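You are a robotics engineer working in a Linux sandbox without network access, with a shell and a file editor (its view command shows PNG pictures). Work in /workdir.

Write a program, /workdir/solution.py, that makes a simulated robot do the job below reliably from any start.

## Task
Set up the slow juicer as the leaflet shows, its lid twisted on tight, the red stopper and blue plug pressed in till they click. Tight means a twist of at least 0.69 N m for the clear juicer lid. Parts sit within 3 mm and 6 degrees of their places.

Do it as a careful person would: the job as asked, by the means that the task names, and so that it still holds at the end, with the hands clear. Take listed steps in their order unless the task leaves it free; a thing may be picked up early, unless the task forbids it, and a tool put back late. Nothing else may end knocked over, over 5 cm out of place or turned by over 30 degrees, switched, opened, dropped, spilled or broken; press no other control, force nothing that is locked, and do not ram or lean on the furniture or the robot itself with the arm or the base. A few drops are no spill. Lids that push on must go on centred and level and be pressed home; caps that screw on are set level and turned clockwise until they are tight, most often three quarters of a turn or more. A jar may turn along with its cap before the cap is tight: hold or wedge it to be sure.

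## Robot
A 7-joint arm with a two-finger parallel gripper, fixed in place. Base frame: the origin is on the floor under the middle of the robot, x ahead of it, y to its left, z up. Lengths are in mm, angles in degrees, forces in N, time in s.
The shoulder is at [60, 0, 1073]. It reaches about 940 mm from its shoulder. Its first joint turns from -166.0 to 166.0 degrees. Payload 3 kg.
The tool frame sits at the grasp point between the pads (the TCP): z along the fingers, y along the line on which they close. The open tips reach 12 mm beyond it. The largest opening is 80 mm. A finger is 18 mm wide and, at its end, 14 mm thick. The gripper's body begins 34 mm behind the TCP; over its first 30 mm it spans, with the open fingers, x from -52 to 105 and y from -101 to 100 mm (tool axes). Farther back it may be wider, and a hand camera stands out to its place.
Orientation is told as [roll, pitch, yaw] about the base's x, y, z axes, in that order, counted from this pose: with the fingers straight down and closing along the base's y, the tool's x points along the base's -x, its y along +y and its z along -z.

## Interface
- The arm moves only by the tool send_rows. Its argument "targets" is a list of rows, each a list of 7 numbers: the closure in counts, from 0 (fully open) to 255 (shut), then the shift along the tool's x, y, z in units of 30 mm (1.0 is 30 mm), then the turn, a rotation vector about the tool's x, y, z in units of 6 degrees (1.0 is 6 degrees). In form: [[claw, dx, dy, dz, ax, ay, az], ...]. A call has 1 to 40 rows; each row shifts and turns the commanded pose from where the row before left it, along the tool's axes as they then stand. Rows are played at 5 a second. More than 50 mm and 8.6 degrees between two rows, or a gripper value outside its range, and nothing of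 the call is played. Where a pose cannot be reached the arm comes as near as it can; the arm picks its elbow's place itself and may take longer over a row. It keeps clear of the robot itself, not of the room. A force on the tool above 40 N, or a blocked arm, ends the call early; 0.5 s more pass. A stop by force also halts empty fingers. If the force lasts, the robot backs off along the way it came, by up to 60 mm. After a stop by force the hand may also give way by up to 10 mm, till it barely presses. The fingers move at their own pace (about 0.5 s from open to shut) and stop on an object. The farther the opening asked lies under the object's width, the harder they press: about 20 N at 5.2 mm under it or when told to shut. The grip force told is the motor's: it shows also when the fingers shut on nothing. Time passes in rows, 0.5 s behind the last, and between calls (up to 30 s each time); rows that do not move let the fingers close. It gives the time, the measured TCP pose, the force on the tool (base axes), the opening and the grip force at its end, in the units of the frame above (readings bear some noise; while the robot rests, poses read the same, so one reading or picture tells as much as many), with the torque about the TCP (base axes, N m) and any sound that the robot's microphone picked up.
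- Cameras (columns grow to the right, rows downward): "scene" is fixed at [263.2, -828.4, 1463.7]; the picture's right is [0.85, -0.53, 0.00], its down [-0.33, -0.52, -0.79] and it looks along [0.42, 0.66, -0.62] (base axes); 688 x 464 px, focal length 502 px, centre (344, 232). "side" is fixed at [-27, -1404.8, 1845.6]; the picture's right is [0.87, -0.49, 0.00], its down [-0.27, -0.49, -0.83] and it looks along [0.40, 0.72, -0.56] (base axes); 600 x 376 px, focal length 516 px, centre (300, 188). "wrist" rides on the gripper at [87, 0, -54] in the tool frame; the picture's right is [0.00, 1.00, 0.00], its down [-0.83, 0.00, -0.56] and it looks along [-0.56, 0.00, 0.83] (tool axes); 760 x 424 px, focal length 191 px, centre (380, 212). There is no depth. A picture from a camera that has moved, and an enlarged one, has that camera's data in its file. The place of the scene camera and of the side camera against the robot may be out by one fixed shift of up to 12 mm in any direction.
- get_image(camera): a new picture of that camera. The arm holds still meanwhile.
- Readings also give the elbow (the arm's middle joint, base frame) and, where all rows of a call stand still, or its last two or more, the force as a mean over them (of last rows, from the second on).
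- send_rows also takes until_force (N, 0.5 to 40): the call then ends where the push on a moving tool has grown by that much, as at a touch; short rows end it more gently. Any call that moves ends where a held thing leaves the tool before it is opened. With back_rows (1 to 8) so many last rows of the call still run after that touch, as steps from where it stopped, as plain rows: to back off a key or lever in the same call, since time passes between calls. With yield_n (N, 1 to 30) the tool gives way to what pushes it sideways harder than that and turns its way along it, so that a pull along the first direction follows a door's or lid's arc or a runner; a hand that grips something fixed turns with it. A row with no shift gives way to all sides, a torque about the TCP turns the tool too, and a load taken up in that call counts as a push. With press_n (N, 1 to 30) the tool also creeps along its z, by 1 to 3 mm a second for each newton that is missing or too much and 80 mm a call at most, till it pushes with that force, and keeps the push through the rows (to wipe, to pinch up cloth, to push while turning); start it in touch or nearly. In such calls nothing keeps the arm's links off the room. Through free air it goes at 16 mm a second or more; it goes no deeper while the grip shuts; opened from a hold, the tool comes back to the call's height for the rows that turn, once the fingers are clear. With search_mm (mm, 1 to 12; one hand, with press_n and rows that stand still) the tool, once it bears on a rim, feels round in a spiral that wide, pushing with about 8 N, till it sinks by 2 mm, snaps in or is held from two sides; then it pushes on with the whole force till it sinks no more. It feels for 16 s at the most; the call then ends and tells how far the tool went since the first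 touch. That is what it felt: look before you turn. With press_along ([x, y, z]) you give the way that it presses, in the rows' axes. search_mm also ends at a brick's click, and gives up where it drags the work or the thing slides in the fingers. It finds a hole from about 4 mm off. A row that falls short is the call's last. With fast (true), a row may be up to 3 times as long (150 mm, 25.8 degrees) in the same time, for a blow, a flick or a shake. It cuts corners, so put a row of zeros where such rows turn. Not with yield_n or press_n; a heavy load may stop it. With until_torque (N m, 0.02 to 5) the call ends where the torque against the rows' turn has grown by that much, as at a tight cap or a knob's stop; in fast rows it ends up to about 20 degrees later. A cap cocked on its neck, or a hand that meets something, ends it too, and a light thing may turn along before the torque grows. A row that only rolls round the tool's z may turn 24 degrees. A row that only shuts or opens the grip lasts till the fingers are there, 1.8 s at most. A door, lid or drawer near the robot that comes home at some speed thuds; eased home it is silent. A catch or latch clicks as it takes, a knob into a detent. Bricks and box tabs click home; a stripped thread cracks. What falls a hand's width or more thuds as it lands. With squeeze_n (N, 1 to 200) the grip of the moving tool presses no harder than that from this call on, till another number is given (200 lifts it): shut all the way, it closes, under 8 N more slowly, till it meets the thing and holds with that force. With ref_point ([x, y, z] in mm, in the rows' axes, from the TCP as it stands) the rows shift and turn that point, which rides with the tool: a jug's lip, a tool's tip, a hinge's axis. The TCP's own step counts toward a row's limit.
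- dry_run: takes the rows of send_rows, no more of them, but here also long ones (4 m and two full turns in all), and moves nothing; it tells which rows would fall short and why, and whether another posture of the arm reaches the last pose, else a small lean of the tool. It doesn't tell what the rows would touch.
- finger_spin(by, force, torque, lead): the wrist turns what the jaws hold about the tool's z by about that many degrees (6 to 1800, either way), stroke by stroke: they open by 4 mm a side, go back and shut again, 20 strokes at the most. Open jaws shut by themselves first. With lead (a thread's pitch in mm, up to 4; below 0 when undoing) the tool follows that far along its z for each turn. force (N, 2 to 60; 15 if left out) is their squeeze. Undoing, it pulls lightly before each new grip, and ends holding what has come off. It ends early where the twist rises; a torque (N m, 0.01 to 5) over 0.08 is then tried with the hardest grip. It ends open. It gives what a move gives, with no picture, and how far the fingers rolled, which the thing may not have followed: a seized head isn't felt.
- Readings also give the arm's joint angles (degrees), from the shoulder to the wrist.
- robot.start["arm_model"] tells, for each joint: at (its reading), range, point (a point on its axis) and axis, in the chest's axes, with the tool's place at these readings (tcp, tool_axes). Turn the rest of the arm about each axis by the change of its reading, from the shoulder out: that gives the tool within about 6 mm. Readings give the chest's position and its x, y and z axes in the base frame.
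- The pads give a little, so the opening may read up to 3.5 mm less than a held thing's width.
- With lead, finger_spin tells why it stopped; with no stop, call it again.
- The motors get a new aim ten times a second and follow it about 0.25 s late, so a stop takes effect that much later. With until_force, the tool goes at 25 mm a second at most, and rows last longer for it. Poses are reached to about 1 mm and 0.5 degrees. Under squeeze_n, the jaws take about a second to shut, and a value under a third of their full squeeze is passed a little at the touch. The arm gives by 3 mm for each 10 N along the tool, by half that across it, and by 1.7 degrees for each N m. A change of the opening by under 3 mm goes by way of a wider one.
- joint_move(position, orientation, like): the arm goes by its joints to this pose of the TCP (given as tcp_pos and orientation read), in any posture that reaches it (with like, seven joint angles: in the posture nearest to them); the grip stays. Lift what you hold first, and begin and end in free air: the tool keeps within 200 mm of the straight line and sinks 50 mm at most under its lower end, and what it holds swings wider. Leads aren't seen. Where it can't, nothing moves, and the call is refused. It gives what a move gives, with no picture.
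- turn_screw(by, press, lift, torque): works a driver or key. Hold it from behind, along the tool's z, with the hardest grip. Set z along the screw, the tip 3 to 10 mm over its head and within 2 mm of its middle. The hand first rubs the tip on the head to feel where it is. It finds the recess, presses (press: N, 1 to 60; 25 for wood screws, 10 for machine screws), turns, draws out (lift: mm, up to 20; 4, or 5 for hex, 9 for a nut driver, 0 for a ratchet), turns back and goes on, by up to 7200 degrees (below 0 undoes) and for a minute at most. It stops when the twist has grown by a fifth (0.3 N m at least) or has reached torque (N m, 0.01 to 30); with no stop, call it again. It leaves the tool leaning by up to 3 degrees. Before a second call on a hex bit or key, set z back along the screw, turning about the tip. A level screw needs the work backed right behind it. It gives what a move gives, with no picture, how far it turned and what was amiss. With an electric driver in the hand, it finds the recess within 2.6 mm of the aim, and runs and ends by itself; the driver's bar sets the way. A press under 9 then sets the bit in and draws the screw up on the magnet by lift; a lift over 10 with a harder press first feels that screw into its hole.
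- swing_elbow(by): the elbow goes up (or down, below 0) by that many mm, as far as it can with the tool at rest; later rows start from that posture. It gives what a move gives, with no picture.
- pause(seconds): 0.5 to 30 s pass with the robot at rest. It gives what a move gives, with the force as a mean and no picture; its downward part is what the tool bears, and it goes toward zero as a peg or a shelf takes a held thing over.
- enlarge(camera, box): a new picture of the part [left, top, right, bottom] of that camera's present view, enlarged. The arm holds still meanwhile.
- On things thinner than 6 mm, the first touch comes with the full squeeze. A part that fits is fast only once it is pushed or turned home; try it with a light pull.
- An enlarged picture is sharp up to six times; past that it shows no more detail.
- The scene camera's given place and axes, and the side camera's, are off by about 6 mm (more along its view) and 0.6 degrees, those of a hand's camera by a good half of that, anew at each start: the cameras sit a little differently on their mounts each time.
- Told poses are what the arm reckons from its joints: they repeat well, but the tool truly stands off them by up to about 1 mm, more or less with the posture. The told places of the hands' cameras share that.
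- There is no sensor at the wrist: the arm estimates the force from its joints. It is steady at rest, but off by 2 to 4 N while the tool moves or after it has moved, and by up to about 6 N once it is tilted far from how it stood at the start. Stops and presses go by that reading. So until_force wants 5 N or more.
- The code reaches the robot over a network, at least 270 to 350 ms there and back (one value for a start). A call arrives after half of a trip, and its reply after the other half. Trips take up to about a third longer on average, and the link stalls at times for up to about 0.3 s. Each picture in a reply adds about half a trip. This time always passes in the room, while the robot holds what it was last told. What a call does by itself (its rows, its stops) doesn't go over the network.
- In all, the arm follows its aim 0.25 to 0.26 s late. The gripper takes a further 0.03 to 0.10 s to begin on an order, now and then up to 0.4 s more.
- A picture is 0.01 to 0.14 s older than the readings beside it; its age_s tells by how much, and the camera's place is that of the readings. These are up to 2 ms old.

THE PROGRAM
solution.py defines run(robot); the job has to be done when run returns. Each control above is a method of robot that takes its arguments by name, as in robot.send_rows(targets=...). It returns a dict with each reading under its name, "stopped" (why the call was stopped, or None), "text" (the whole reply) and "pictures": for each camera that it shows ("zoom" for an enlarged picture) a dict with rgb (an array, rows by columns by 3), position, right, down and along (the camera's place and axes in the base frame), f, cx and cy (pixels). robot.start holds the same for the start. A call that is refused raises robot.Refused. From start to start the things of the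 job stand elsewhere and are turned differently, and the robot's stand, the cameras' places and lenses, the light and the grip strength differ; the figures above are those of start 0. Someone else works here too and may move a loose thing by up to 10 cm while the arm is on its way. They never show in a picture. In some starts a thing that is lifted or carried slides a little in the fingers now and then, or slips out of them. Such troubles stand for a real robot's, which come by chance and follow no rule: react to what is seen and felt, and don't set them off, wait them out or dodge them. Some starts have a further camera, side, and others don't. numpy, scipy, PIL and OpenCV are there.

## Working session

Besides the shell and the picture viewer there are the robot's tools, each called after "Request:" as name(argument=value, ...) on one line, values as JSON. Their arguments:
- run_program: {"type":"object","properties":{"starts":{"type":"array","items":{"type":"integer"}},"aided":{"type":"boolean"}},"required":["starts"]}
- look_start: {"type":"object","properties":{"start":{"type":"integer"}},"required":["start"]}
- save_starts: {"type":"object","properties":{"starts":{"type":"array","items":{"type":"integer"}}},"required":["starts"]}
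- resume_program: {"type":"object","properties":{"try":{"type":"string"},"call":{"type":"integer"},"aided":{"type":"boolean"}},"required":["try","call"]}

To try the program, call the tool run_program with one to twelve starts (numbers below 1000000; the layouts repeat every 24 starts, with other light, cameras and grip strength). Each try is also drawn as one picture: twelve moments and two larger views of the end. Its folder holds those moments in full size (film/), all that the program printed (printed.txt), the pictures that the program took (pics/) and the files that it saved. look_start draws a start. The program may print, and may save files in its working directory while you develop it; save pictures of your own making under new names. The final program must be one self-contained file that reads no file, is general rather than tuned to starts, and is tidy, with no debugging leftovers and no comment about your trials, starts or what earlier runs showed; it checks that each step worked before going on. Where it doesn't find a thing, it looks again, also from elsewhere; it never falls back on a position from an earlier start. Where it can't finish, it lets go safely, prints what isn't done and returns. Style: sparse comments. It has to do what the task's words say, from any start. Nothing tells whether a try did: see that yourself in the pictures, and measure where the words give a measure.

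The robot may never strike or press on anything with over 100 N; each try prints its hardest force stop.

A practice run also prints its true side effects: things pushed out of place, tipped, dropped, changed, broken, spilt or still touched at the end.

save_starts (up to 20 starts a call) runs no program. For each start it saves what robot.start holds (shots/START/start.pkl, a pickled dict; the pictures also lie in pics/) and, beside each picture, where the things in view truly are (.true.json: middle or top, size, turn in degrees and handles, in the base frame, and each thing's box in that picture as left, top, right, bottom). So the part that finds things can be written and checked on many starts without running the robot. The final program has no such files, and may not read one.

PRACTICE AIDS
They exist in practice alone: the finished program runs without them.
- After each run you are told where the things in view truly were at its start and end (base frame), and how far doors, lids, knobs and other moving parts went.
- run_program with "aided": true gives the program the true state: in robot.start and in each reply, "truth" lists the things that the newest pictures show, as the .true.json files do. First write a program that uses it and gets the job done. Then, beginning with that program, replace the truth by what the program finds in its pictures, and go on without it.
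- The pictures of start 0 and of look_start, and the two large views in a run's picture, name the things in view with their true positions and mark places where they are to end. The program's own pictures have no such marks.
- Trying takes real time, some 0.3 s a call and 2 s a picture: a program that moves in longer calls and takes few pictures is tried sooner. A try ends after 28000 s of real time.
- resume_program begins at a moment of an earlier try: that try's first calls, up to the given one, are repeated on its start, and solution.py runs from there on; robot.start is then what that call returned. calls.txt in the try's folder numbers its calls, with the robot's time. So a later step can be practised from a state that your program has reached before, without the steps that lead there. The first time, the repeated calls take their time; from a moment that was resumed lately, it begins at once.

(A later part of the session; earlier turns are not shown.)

```bash
cd /workdir && sed -n 1376,1920p solution.py | head -c 29900
```

```text
FINDING_ORDER = ["brush", "hopper", "sieve", "strainer", "auger", "seal", "plug", "stopper", "wiper", "lid", "drum",
                 "pulp beaker", "pusher", "juice beaker"]
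LID_TRAVEL = 2.3
# torque to stop at (N m), degrees a row, rows; quick strokes get more twist out of a weak grip
LID_STROKES = ((0.88, 5, 23), (0.82, 5, 9), (0.76, 5, 9)) + ((0.72, 10, 6),) * 5
PROBES = ((0, 0), (2.5, 0), (-2.5, 0), (0, 2.5), (0, -2.5), (5, 0), (-5, 0))


class Trouble(Exception):
    """A step did not go as planned and may be tried again."""


class Stuck(Exception):
    """The job cannot go on."""


def facing(point, distance, yaw, lean=(0, 0), off=15):
    """A tool pose whose camera sees a point from a distance, off degrees from the way of the fingers."""
    tool = aimed((0, 0, 0), yaw, lean)
    ray = np.array([-np.sin(np.radians(off)), 0, np.cos(np.radians(off))])
    return moved(tool, point - tool[:3, :3] @ (distance * ray + MOUNT[:3, 3]))


def around(shape, pose, margin):
    cloud = apply(pose, shape.hull)
    return (cloud[:, None] + margin * np.vstack([np.eye(3), -np.eye(3)])).reshape(-1, 3)


def mismatch(shape, a, b):
    """How many mm and degrees two poses of a shape differ by; a round shape's spin does not count."""
    spin = abs(wrap(heading((inv(a) @ b)[:3, 0]), shape.period)) if shape.period else 0
    return norm(apply(a, shape.middle) - apply(b, shape.middle)), max(angle(a[:3, 2], b[:3, 2]), spin)


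class Eyes:
    """Moves the hand about the bench and keeps track of what is where."""

    def __init__(self, robot):
        self.robot, self.arm, self.bench = robot, Arm(robot), None
        self.loose, self.held, self.in_hand, self.touched = list(PARTS), None, None, False
        self.last_seen, self.clues, self.unfound, self.handled = {}, [], [], None

    def look(self, points=None):
        view = self.arm.look(points)
        view.hand = [(hand_shape(self.arm.width), self.arm.tool)]
        return view

    def look_wide(self):
        view = View(self.robot.get_image(camera="wrist")["pictures"]["wrist"], self.arm.tool, self.arm.mount)
        view.screens = view.hand = [(hand_shape(self.arm.width), self.arm.tool)]
        return view

    def travel(self, goal):
        load = self.held and (SHAPES[self.held], self.in_hand)
        arrived = self.arm.follow(plan_route(self.arm.tool, goal, Room(self.bench, self.held), self.arm.width, load))
        if not arrived or norm(self.arm.tool[:3, 3] - goal[:3, 3]) > 8:
            raise Trouble("the arm did not get where it was sent")

    def approach(self, goal, slack=2.5):
        """Goes slowly to a pose among the parts."""
        if self.arm.feel(goal, 5, 9, slack) > slack + 1:
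            raise Trouble("the hand met something on its way")

    def overlook(self, x, y=-100, height=330, yaw=0, points=None):
        """A picture of the bench from above a place in the base's frame."""
        place = apply(self.bench.base, (np.clip(x, -430, 430), y, height))
        self.travel(within_reach(aimed(place, heading(self.bench.base[:3, 1]) + yaw), 22))
        self.arm.straighten()
        return self.look(points)

    def spot_base(self):
        """A first pose of the base, from the start's pictures or else from a look round."""
        pictures = self.robot.start["pictures"]
        sets = [View(pictures["wrist"])], [View(p) for camera, p in pictures.items() if camera != "wrist"]
        for views in sets:
            yield find_base(views), sets[0] + sets[1]
        for way in (0, 45, -45):
            self.arm.go(aimed(apply(turn(EZ, way), (450, 0, 100)) + SHOULDER, way))
            views = [self.look_wide()]
            yield find_base(views), views

    def learn_bench(self):
        """Finds the base and calibrates the hand camera on it."""
        needed = 0.52
        for fit, wide in self.spot_base():
            if fit is None or fit.score < 0.25:
                continue
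            base = fit.pose
            self.bench = Bench(base, find_leaflet(base, wide).pose)
            outward, views = heading(base[:3, 3] - SHOULDER), []
            for yaw, distance, off in ((-95, 300, 12), (0, 260, 35), (95, 300, 12), (180, 300, 4)):
                self.travel(within_reach(facing(apply(base, 60 * EZ), distance, outward + yaw, off=off), 22))
                views.append(self.look(around(BASE, base, 10)))
            for _ in range(2):
                base, mount = calibrate(base, views)
                if Fit(BASE, base, views, 1.5).score > needed:
                    self.bench.base, self.arm.mount = base, mount
                    return views
            needed -= 0.05
        raise Stuck("the motor base was not found")

    def survey(self):
        views = []
        for x in (-400, -200, 0, 200, 400):
            views.append(self.overlook(x))
            if x == 200:
                fit = find_leaflet(self.bench.base, [self.look_wide()])
                if fit.score > 0.3:
                    self.bench.leaflet = fit.pose
        return views

    def locate(self, name, views, centre=None, half=150, needed=0.55, closer=False):
        """Searches the pictures for a loose part, near a centre or everywhere, and notes its place.

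        With closer, a weak find is followed up with enlarged pictures from two sides.
        """
        shape, bench, usual = SHAPES[name], self.bench, PARTS[name].usual
        if centre is None:
            spots = apply(bench.base, [(x, y, 0) for x in range(-500, 501, 100) for y in range(-220, 200, 100)])
        else:
            spots = centre + bench.tile(half - 50, 100)
        known = bench.parts.get(name, bench.base @ BRUSH_STAND if name == "brush" else None)
        kept = None if known is None else Fit(shape, known, bench.screen(views, name), 3, RESTING)
        fits = [kept]
        if kept is None or kept.score < 0.55 * usual:
            fits.append(bench.search(name, views, spots, 50))
            if name == self.handled:
                fits.append(self.fit_near(name, seat_of(bench, name), views))
            if max((f.score for f in fits if f), default=0) < 0.8 * usual:
                fits.append(bench.search(name, views, spots, 50, thorough=True))
        best = max((f for f in fits if f), default=None,
                   key=lambda f: f.score * (1.25 if f is kept else 1 if f.pose[2, 2] > 0.7 else 0.8))
        if best and best.score > needed * usual:
            bench.parts[name] = best.pose
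            return True
        if best and best.score > 0.3 * usual and closer:
            spot = apply(best.pose, shape.middle)
            x, y, _ = bench.local(spot)
            views = [self.overlook(x + dx, np.clip(y, -180, 0), 280, points=around(shape, best.pose, 60))
                     for dx in (-70, 70)]
            return self.locate(name, views, spot, 50, needed)
        return False

    def find_all(self, views):
        for name in FINDING_ORDER:
            if name not in self.bench.parts:
                self.locate(name, views)

    def lose(self, name, spot, clues=()):
        self.bench.parts.pop(name, None)
        self.last_seen[name], self.clues = spot, list(clues)

    def find(self, name):
        """Looks for a part whose place is not known: near where it was, then everywhere, then from elsewhere."""
        spot, views = self.last_seen.pop(name, None), self.clues
        self.clues = []
        if spot is not None:
            x = np.clip(self.bench.local(spot)[0], -370, 370)
            views += [self.overlook(x - 90), self.overlook(x + 90)]
            if self.locate(name, views, spot, needed=0.75, closer=True):
                return True
        views += self.survey()
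        if self.locate(name, views, needed=0.7, closer=True):
            return True
        views += [self.overlook(x, -60, 300, 80 * np.sign(x)) for x in (400, 150, -150, -400)]
        return self.locate(name, views, closer=True)

    def review(self, name):
        """Looks over a part's surroundings and notes what has been moved since it was last seen."""
        bench = self.bench
        x = bench.local(bench.parts[name][:3, 3])[0]
        views, doubtful = [self.overlook(x)], []
        for other in self.loose:
            if other != "brush" and other in bench.parts and abs(bench.local(bench.parts[other][:3, 3])[0] - x) < 280:
                fit = Fit(SHAPES[other], bench.parts[other], bench.screen(views, other), 3, RESTING)
                if fit.seen[0] > 0.6 and fit.score < 0.55 * PARTS[other].usual:
                    doubtful.append(other)
        if doubtful:
            views.append(self.overlook(x - 150 * np.sign(x)))
            for other in doubtful:
                self.locate(other, views, bench.parts[other][:3, 3], needed=0.7)

    def confirm(self, name, views, reach):
        """Refines a loose part's pose, if the newest picture bears it out; some look much alike on their heads."""
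        shape, pose = SHAPES[name], self.bench.parts[name]
        standing = name == "brush" and pose[2, 2] > 0.95
        offsets, starts, views = grid(10, 2), [pose], self.bench.screen(views, name)
        for stance in (pose, pose @ shift(z=shape.height) @ turn(EX, 180))[:1 + (name in ("stopper", "plug", "wiper"))]:
            starts.append(moved(stance, offsets[rough_scores(shape, stance, offsets, views[-1:], 1.5).argmax()]))
        fits = [self.bench.settle(shape, Fit(shape, start, views, reach, RESTING if standing else None), views)
                for start in starts]
        fit = max(fits, key=lambda f: f.score * (1.13 if f is fits[0] else 1))
        if fit.seen[-1] > 0.25 and fit.scores[-1] < 0.62 * PARTS[name].usual:
            self.lose(name, pose[:3, 3], views[-1:])
            self.bench.missed.setdefault(name, []).append(pose)
            raise Trouble(f"the {name} is not where it was")
        spun = best_spin(shape, fit.pose, views[-1:])
        self.bench.parts[name] = spun if mismatch(shape, spun, fit.pose)[1] > 6 else fit.pose
        if max(mismatch(shape, self.bench.parts[name], pose)) > 8:
            raise Trouble(f"the {name} has shifted")

    def see_in_hand(self, view):
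        """Notes how the held part lies in the fingers, which it may have slid in."""
        shape, tool = SHAPES[self.held], self.arm.tool
        pose, views = tool @ self.in_hand, self.bench.screen([view], self.held)
        lever = tool[:3, 3] - apply(pose, shape.middle)
        kept = Fit(shape, pose, views, 3, springs([2, 0.5, 2], [2, 4, 2], tool[:3, :3], lever))
        offsets, options = grid(18, 2)[:, [0, 2, 1]] @ tool[:3, :3].T, []
        for tilt in range(-36, 37, 4):
            option = tool @ turn(EY, tilt) @ self.in_hand
            scores = rough_scores(shape, option, offsets, views, 1.5)
            options.append((scores.max(), moved(option, offsets[scores.argmax()])))
        fits = [Fit(shape, option, views, 3, springs([5, 0.7, 5], [3, 8, 3], tool[:3, :3], lever))
                for _, option in sorted(options, key=lambda o: -o[0])[:3]]
        slid = max(fits, key=lambda f: f.score)
        best = slid if slid.score > 1.15 * kept.score + 0.03 else kept
        self.in_hand = inv(tool) @ best.pose

    def see_brush_tip(self, view):
        """Notes how the brush has slid along itself or, once a touch has told that, swung in the fingers."""
        tool = self.arm.tool
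        front = 3.6 * unit(apply(inv(tool @ self.in_hand), view.eye) * [1, 1, 0])
        heights = np.arange(-7.75, 8, 0.5)

        def worth(in_hand):
            rows, columns, _ = view.cells(apply(tool @ in_hand, front + heights[:, None] * EZ))
            return view.colour("orange")[rows, columns] @ np.sign(heights) / len(heights)
        steps = sorted(np.arange(-25 if self.touched else -42, 25, 0.25), key=abs)
        options = [turn(EY, s) @ self.in_hand if self.touched else self.in_hand @ shift(z=s) for s in steps]
        best = max(options, key=worth)
        if worth(best) > 0.3:
            self.in_hand = best

    def brush_beside_socket(self):
        """True if a look from the side shows the brush's handle in front of its socket."""
        seat = seat_of(self.bench, "brush")
        view = self.look(around(SHAPES["brush"], seat, 10))
        rows, columns, _ = view.cells(apply(seat, np.arange(6, 18)[:, None] * EZ))
        return view.colour("orange")[rows, columns].mean() > 0.5 and angle(view.eye - seat[:3, 3], EZ) > 28

    def see_host(self, name, view):
        """The small shift of a part's host against its noted pose, as seen from close by."""
        host, bench = PARTS[name].host, self.bench
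        shape, pose = (BASE, bench.base) if host == "base" else (SHAPES[host], bench.parts[host])
        bench.screen([view], host, name, also=[(SHAPES[name], self.arm.tool @ self.in_hand)])
        reach, play = (5, 3) if PARTS[name].clicks else (2, 0.3)
        fit = Fit(shape, pose, [view], reach, springs([0.6, 0.6, 0.1], [0.1, 0.1, play]))
        return fit.pose @ inv(pose)

    def fit_near(self, name, seat, views):
        """The best fit of a part that may also be perched over its seat."""
        shape, options = SHAPES[name], []
        fit = Fit(shape, seat, views, 3, springs(0.7, 5, lever=-shape.middle) if name == "brush" else springs(5, 5))
        offsets = np.vstack([grid(8, 4) + z * EZ for z in range(0, PARTS[name].entry + 6, 3)])
        for lean in [np.eye(4)] + [turn(axis, tilt) for axis in ring(1, 8) for tilt in (8, 18)]:
            scores = rough_scores(shape, seat @ lean, offsets, views, 2.0)
            options.append((scores.max(), moved(seat @ lean, offsets[scores.argmax()])))
        other = max((Fit(shape, pose, views, 4) for _, pose in sorted(options, key=lambda o: -o[0])[:4]),
                    key=lambda f: f.score)
        return other if other.score > (1.6 if name == "brush" else 1.15) * fit.score else fit

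    def see_seated(self, name, seat, most_mm=3.2, most_degrees=5.5):
        """True if a part sits in its seat, looking also from elsewhere if in doubt; its pose is noted as seen."""
        shape, bench, usual = SHAPES[name], self.bench, PARTS[name].usual
        views = bench.screen([self.look(around(shape, seat, 14))], name)
        fit = Fit(shape, seat, views, 3, springs(5, 5))
        mm, degrees = mismatch(shape, fit.pose, seat)
        if mm > 0.7 * most_mm or degrees > 0.65 * most_degrees or fit.score < 0.75 * usual or name == "brush":
            views.append(self.overlook(1.6 * bench.local(seat[:3, 3])[0], points=around(shape, seat, 25)))
            fit = self.fit_near(name, seat, bench.screen(views, name))
            mm, degrees = mismatch(shape, fit.pose, seat)
        if fit.seen.max() > 0.25 and fit.score < 0.45 * usual:
            self.lose(name, seat[:3, 3], views)
            return False
        if mm > most_mm or degrees > most_degrees:
            bench.parts[name] = fit.pose
            return False
        spin = heading((inv(seat) @ fit.pose)[:3, 0]) if shape.period else 0
        bench.parts[name] = moved(seat, (fit.pose - seat)[:3, 3] * [1, 1, 0]) @ turn(EZ, spin)
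        return True


class Job(Eyes):
    """Takes the parts one by one and seats them."""
    lid_tight = False

    def check_grip(self, width):
        if self.arm.width < max(width - 6, 1.2):
            name, self.held = self.held, None
            self.lose(name, self.arm.tool[:3, 3])
            raise Trouble(f"the {name} is not in the fingers")

    def take(self, move):
        name, arm, bench, hold = move.name, self.arm, self.bench, move.hold
        shape, back = SHAPES[name], hold.pose @ shift(z=-45)
        near = bench.parts[name] @ back
        arm.set_claw(move.opening)
        self.travel(within_reach(moved(near, max(BOARD + 150 - near[2, 3], 40) * EZ)))
        views = [self.look(around(shape, bench.parts[name], 40))]
        self.confirm(name, views, 4)
        bench.failed[name] = [*bench.failed.get(name, ()), bench.parts[name] @ hold.pose]
        self.approach(bench.parts[name] @ back, 6)
        views.append(self.look(around(shape, bench.parts[name], 10)))
        self.confirm(name, views, 3)
        grasp = bench.parts[name] @ hold.pose
        arm.go(grasp @ shift(z=-35))
        self.approach(grasp)
        self.in_hand = inv(arm.tool) @ bench.parts[name]
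        self.in_hand = shift(y=-(self.in_hand @ hold.pose)[1, 3]) @ self.in_hand
        arm.grip(0)
        if abs(arm.width - hold.width + 1) > 4 or arm.width < 1.2:
            arm.grip(move.opening)
            raise Trouble(f"the fingers did not close well on the {name}")
        self.held, self.handled, self.touched = name, name if move.final else None, False
        arm.heard = ""
        bench.failed[name].pop()
        arm.go(moved(arm.tool, (20 + PARTS[name].play) * EZ), 12)
        self.check_grip(hold.width)

    def hover(self, move):
        """Brings the held part over its goal, which is chosen anew if the part has slid."""
        name, arm, bench, shape = move.name, self.arm, self.bench, SHAPES[move.name]
        for _ in range(4):
            above = moved(move.goal, (PARTS[name].entry + PARTS[name].play if move.final else 15) * EZ)
            try:
                self.travel(above @ inv(self.in_hand))
            finally:
                self.check_grip(move.hold.width)
            view = self.look(np.vstack([around(shape, above, 14), around(shape, move.goal, 15)]))
            (self.see_brush_tip if name == "brush" else self.see_in_hand)(view)
            pose = arm.tool @ self.in_hand
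            if norm((pose - above)[:2, 3]) < 5 and mismatch(shape, pose, above)[1] < 4:
                return move, self.see_host(name, view) @ move.goal if move.final else move.goal
            hold = Hold(inv(self.in_hand), move.hold.width)
            again = plan_drop(bench, name, hold, None if move.final else [move.goal])
            move = again if again.name else self.way_to_park(hold)
        raise Trouble(f"the {name} does not stay put in the fingers")

    def way_to_park(self, hold):
        spots = open_spots(self.bench, self.held)
        move = plan_drop(self.bench, self.held, hold, spots)
        if not move.name:
            move = plan_drop(self.bench, self.held, hold, laid_down(self.held, spots))
        if not move.name:
            carried = (self.arm.tool @ self.in_hand)[:3, :3]
            low = (SHAPES[self.held].hull @ carried.T)[:, 2].min()
            move = Move(0, self.held, hold, 80, frame(carried, spots[0][:3, 3] - low * EZ))
        return move

    def insert(self, name, goal, probes):
        """Lowers the held part into its seat, trying to the sides if it bears on something higher up."""
        arm, entry, slack = self.arm, PARTS[name].entry, 12 if name == "brush" else 4.5
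        across = turn(EZ, heading(arm.tool[:3, 1]) - 90)[:3, :2]
        for probe in probes:
            end = moved(goal @ inv(self.in_hand), across @ probe)
            over = moved(end, (entry + 5) * EZ)
            arm.go(moved(arm.tool, max(over[2, 3] - arm.tool[2, 3], 0) * EZ), 10)
            arm.go(over, 10)
            left = arm.feel(moved(end, -slack * EZ), 2, 7, 2 * slack) - slack
            if name == "auger" and slack < left < 20:
                left = self.wiggle_down(end)
            if name == "brush" and (left > entry - 5 or left < slack and self.brush_beside_socket()):
                self.in_hand, self.touched = self.in_hand @ shift(z=(entry if left > slack else -2) - left), True
            elif left < slack or arm.width < 1.2:
                return True
        return False

    def wiggle_down(self, end):
        """Turns the auger to and fro under a light push until its bore takes the shaft; gives the mm still to go."""
        arm = self.arm
        for degrees in (36, -72):
            axis, angles = (arm.tool @ self.in_hand)[:3, 3], np.radians(np.linspace(0, degrees, 19)[1:])
            turns = [twisted(arm.tool, np.r_[0, 0, 0, a * EZ], axis) for a in angles]
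            arm.follow(turns, press_n=7, press_along=[float(v) for v in -arm.tool[2, :3]], until_torque=0.25)
            if arm.tool[2, 3] < end[2, 3] + 12:
                return arm.feel(moved(arm.tool, (end[2, 3] - 4 - arm.tool[2, 3]) * EZ), 2, 7, 6) - 4
        return arm.tool[2, 3] - end[2, 3]

    def set_in(self, name, goal):
        """Brings a tight part to the mouth of its seat, as a push through the grip would cock it or tip the drum."""
        end = moved(goal @ inv(self.in_hand), PARTS[name].proud * EZ)
        self.arm.go(moved(end, 10 * EZ), 5, until_force=12)
        self.arm.go(end, 1.5, until_force=10)
        return self.arm.tool[2, 3] < end[2, 3] + 5

    def press_seal(self, seat):
        """Presses the seal flat with both fingertips if it hangs on the shaft."""
        arm, seal = self.arm, self.bench.parts.get("seal")
        if seal is None or norm((seal - seat)[:2, 3]) > 7:
            return False
        end = aimed(apply(seat, 24 * EZ), heading(seat[:3, 3] - SHOULDER))
        arm.set_claw(21)
        self.travel(moved(end, 45 * EZ))
        arm.go(moved(end, 10 * EZ), 5, until_force=9)
        arm.feel(moved(end, -3.5 * EZ), 0.8, 9, 5)
        arm.go(moved(end, 45 * EZ), 10)
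        return self.see_seated("seal", seat)

    def press_home(self, name):
        """Presses a stopper in with one fingertip while the other keeps the drum from tipping."""
        arm, bench, seat = self.arm, self.bench, seat_of(self.bench, name)
        top, pairs, home = apply(seat, SHAPES[name].height * EZ), [], False
        for way in (-70, 70):
            rim = apply(bench.parts["drum"] @ turn(EZ, heading(PARTS[name].seat[:3, 3]) + way), (53, 0, 58))
            pairs += [(aimed((top + rim) / 2 + 12 * EZ, heading(rim - top) + flip), norm(rim - top) - 14)
                      for flip in (-90, 90)]
        room = Room(bench, name)
        end, opening = min(pairs, key=lambda p: strain(p[0]) - room.gaps(p[0][None], p[1])[0, 3:].min() / 20)
        arm.set_claw(opening)
        self.travel(moved(end, 25 * EZ))
        for force in (17, 24, 30):
            if "snap" not in arm.heard:
                arm.go(moved(end, 9 * EZ), 8)
                arm.go(moved(end, -force * EZ), 1, until_force=force)
                home = arm.tool[2, 3] < end[2, 3] + 0.3
                arm.go(moved(end, 9 * EZ), 3)
        arm.go(moved(end, 40 * EZ), 15)
        bench.parts[name] = seat
        if not self.see_seated("drum", seat_of(bench, "drum")):
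            self.loose.insert(0, "drum")
        return "snap" in arm.heard or home and self.see_seated(name, seat)

    def release(self, width):
        arm, name = self.arm, self.held
        self.bench.parts[name], self.held = arm.tool @ self.in_hand, None
        arm.grip(width + 8)
        arm.go(arm.tool @ shift(z=-45), 12)

    def put(self, move):
        """Carries out the second half of a move; True if the part now sits in its seat."""
        name, arm = move.name, self.arm
        for attempt in range(5):
            move, goal = self.hover(move)
            if not move.final:
                arm.feel(moved(goal @ inv(self.in_hand), -4 * EZ), 2, 6, 9)
                break
            done = self.set_in(name, goal) if PARTS[name].proud else self.insert(name, goal, PROBES[:1 + 2 * attempt])
            self.check_grip(move.hold.width)
            if done:
                break
            arm.go(moved(arm.tool, (goal[2, 3] + PARTS[name].entry + 15 - (arm.tool @ self.in_hand)[2, 3]) * EZ), 5)
            if attempt == 3:
                move = self.way_to_park(Hold(inv(self.in_hand), move.hold.width))
        self.check_grip(move.hold.width)
        self.release(move.hold.width)
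        if move.final and PARTS[name].clicks:
            self.bench.parts["drum"] = goal @ inv(move.goal) @ self.bench.parts["drum"]
        return move.final and self.finish(name, goal if PARTS[name].clicks else move.goal)

    def finish(self, name, seat):
        """Checks a part that has been let go at its seat and makes it fast; True if all is well."""
        if PARTS[name].clicks:
            standing = "snap" in self.arm.heard or self.see_seated(name, moved(seat, PARTS[name].proud * EZ), 6, 12)
            return standing and self.press_home(name)
        if name == "seal":
            return self.see_seated(name, seat, 2, 3.5) or self.press_seal(seat)
        seated = self.see_seated(name, seat, 5 if name == "brush" else 3.2)
        if seated and name == "lid":
            self.tighten_lid()
        return seated

    def tighten_lid(self):
        """Turns the lid clockwise by its chute until the wrist feels the twist asked for."""
        arm, lid = self.arm, self.bench.parts["lid"]
        grasp = aimed(apply(lid, 78 * EZ), heading(lid[:3, 3] - SHOULDER) + 165)
        arm.set_claw(66)
        self.travel(grasp @ shift(z=-45))
        self.approach(grasp)
        for stroke, (torque, step, rows) in enumerate(LID_STROKES):
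            arm.go(grasp @ turn(EZ, 11 * stroke % 30))
            arm.grip(0, squeeze_n=31)
            arm.nudge(-1.5 * EZ)
            arm.play([(0, 0, 0.02 * step, 0, 0, step)] * rows, until_torque=torque)
            self.lid_tight = "torque" in str(arm.reply["stopped"])
            if self.lid_tight and step > 5:
                # The hand turns back at a stop from a quick stroke, so that ends with the pads sliding clockwise.
                arm.play([(0, 0, 0, 0, 0, step)] * 4)
            arm.grip(66, squeeze_n=200)
            if self.lid_tight:
                break
        arm.go(arm.tool @ shift(z=-45), 12)
        self.lid_tight &= self.see_seated("lid", moved(lid, -LID_TRAVEL * EZ), 5)
        self.bench.parts.setdefault("lid", moved(lid, -LID_TRAVEL * EZ))

    def recover(self):
        """Frees the hand after a step has failed."""
        arm = self.arm
        with contextlib.suppress(Trouble, self.robot.Refused):
            if self.held:
                self.put(self.way_to_park(Hold(inv(self.in_hand), arm.width + 1)))
        if self.held:
            arm.feel(moved(arm.tool, (TABLE - arm.tool[2, 3]) * EZ), 5, 7, 1)
            self.release(arm.width)
        elif arm.tool[2, 3] < BOARD + 280:
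            arm.go(arm.tool @ shift(z=-35), 10, until_force=15)

    def work_on(self, name):
        """Makes one move toward seating a part; True once it is seated."""
        if name not in self.bench.parts:
            if not self.find(name):
                raise Stuck(f"the {name} was not found")
            seat = seat_of(self.bench, name)
            if mismatch(SHAPES[name], self.bench.parts[name], seat)[0] < 8:
                return self.finish(name, seat)
        for other in self.loose:
            if other not in [*self.bench.parts, *self.unfound] and not self.find(other):
                self.unfound.append(other)
        self.review(name)
        move = plan_next(self.bench, name, self.loose)
        if not move.name:
            self.lose(name, self.bench.parts[name][:3, 3])
            raise Trouble(f"the hand cannot get at the {name}")
        self.take(move)
        return self.put(move)

    def set_up(self):
        self.find_all(self.learn_bench() + self.survey())
        tries, reason = dict.fromkeys(PARTS, 0), None
        while self.loose:
            name = self.loose[0]
            tries[name] += 1
            if tries[name] > 12:
                raise Stuck(reason or f"the {name} does not go into its place")
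            try:
                reason = None
                if self.work_on(name):
                    self.loose.remove(name)
            except (Trouble, self.robot.Refused) as trouble:
                reason = str(trouble)
                self.recover()
        self.overlook(0)


def run(robot):
    job = Job(robot)
    try:
        job.set_up()
        print("The juicer is set up." if job.lid_tight else "Not done: the lid did not get tight; all else is set up.")
    except (Stuck, Trouble, robot.Refused) as trouble:
        print(f"Stopped, as {trouble}. Not done: {', '.join(job.loose) or 'moving the hand clear'}.")
```

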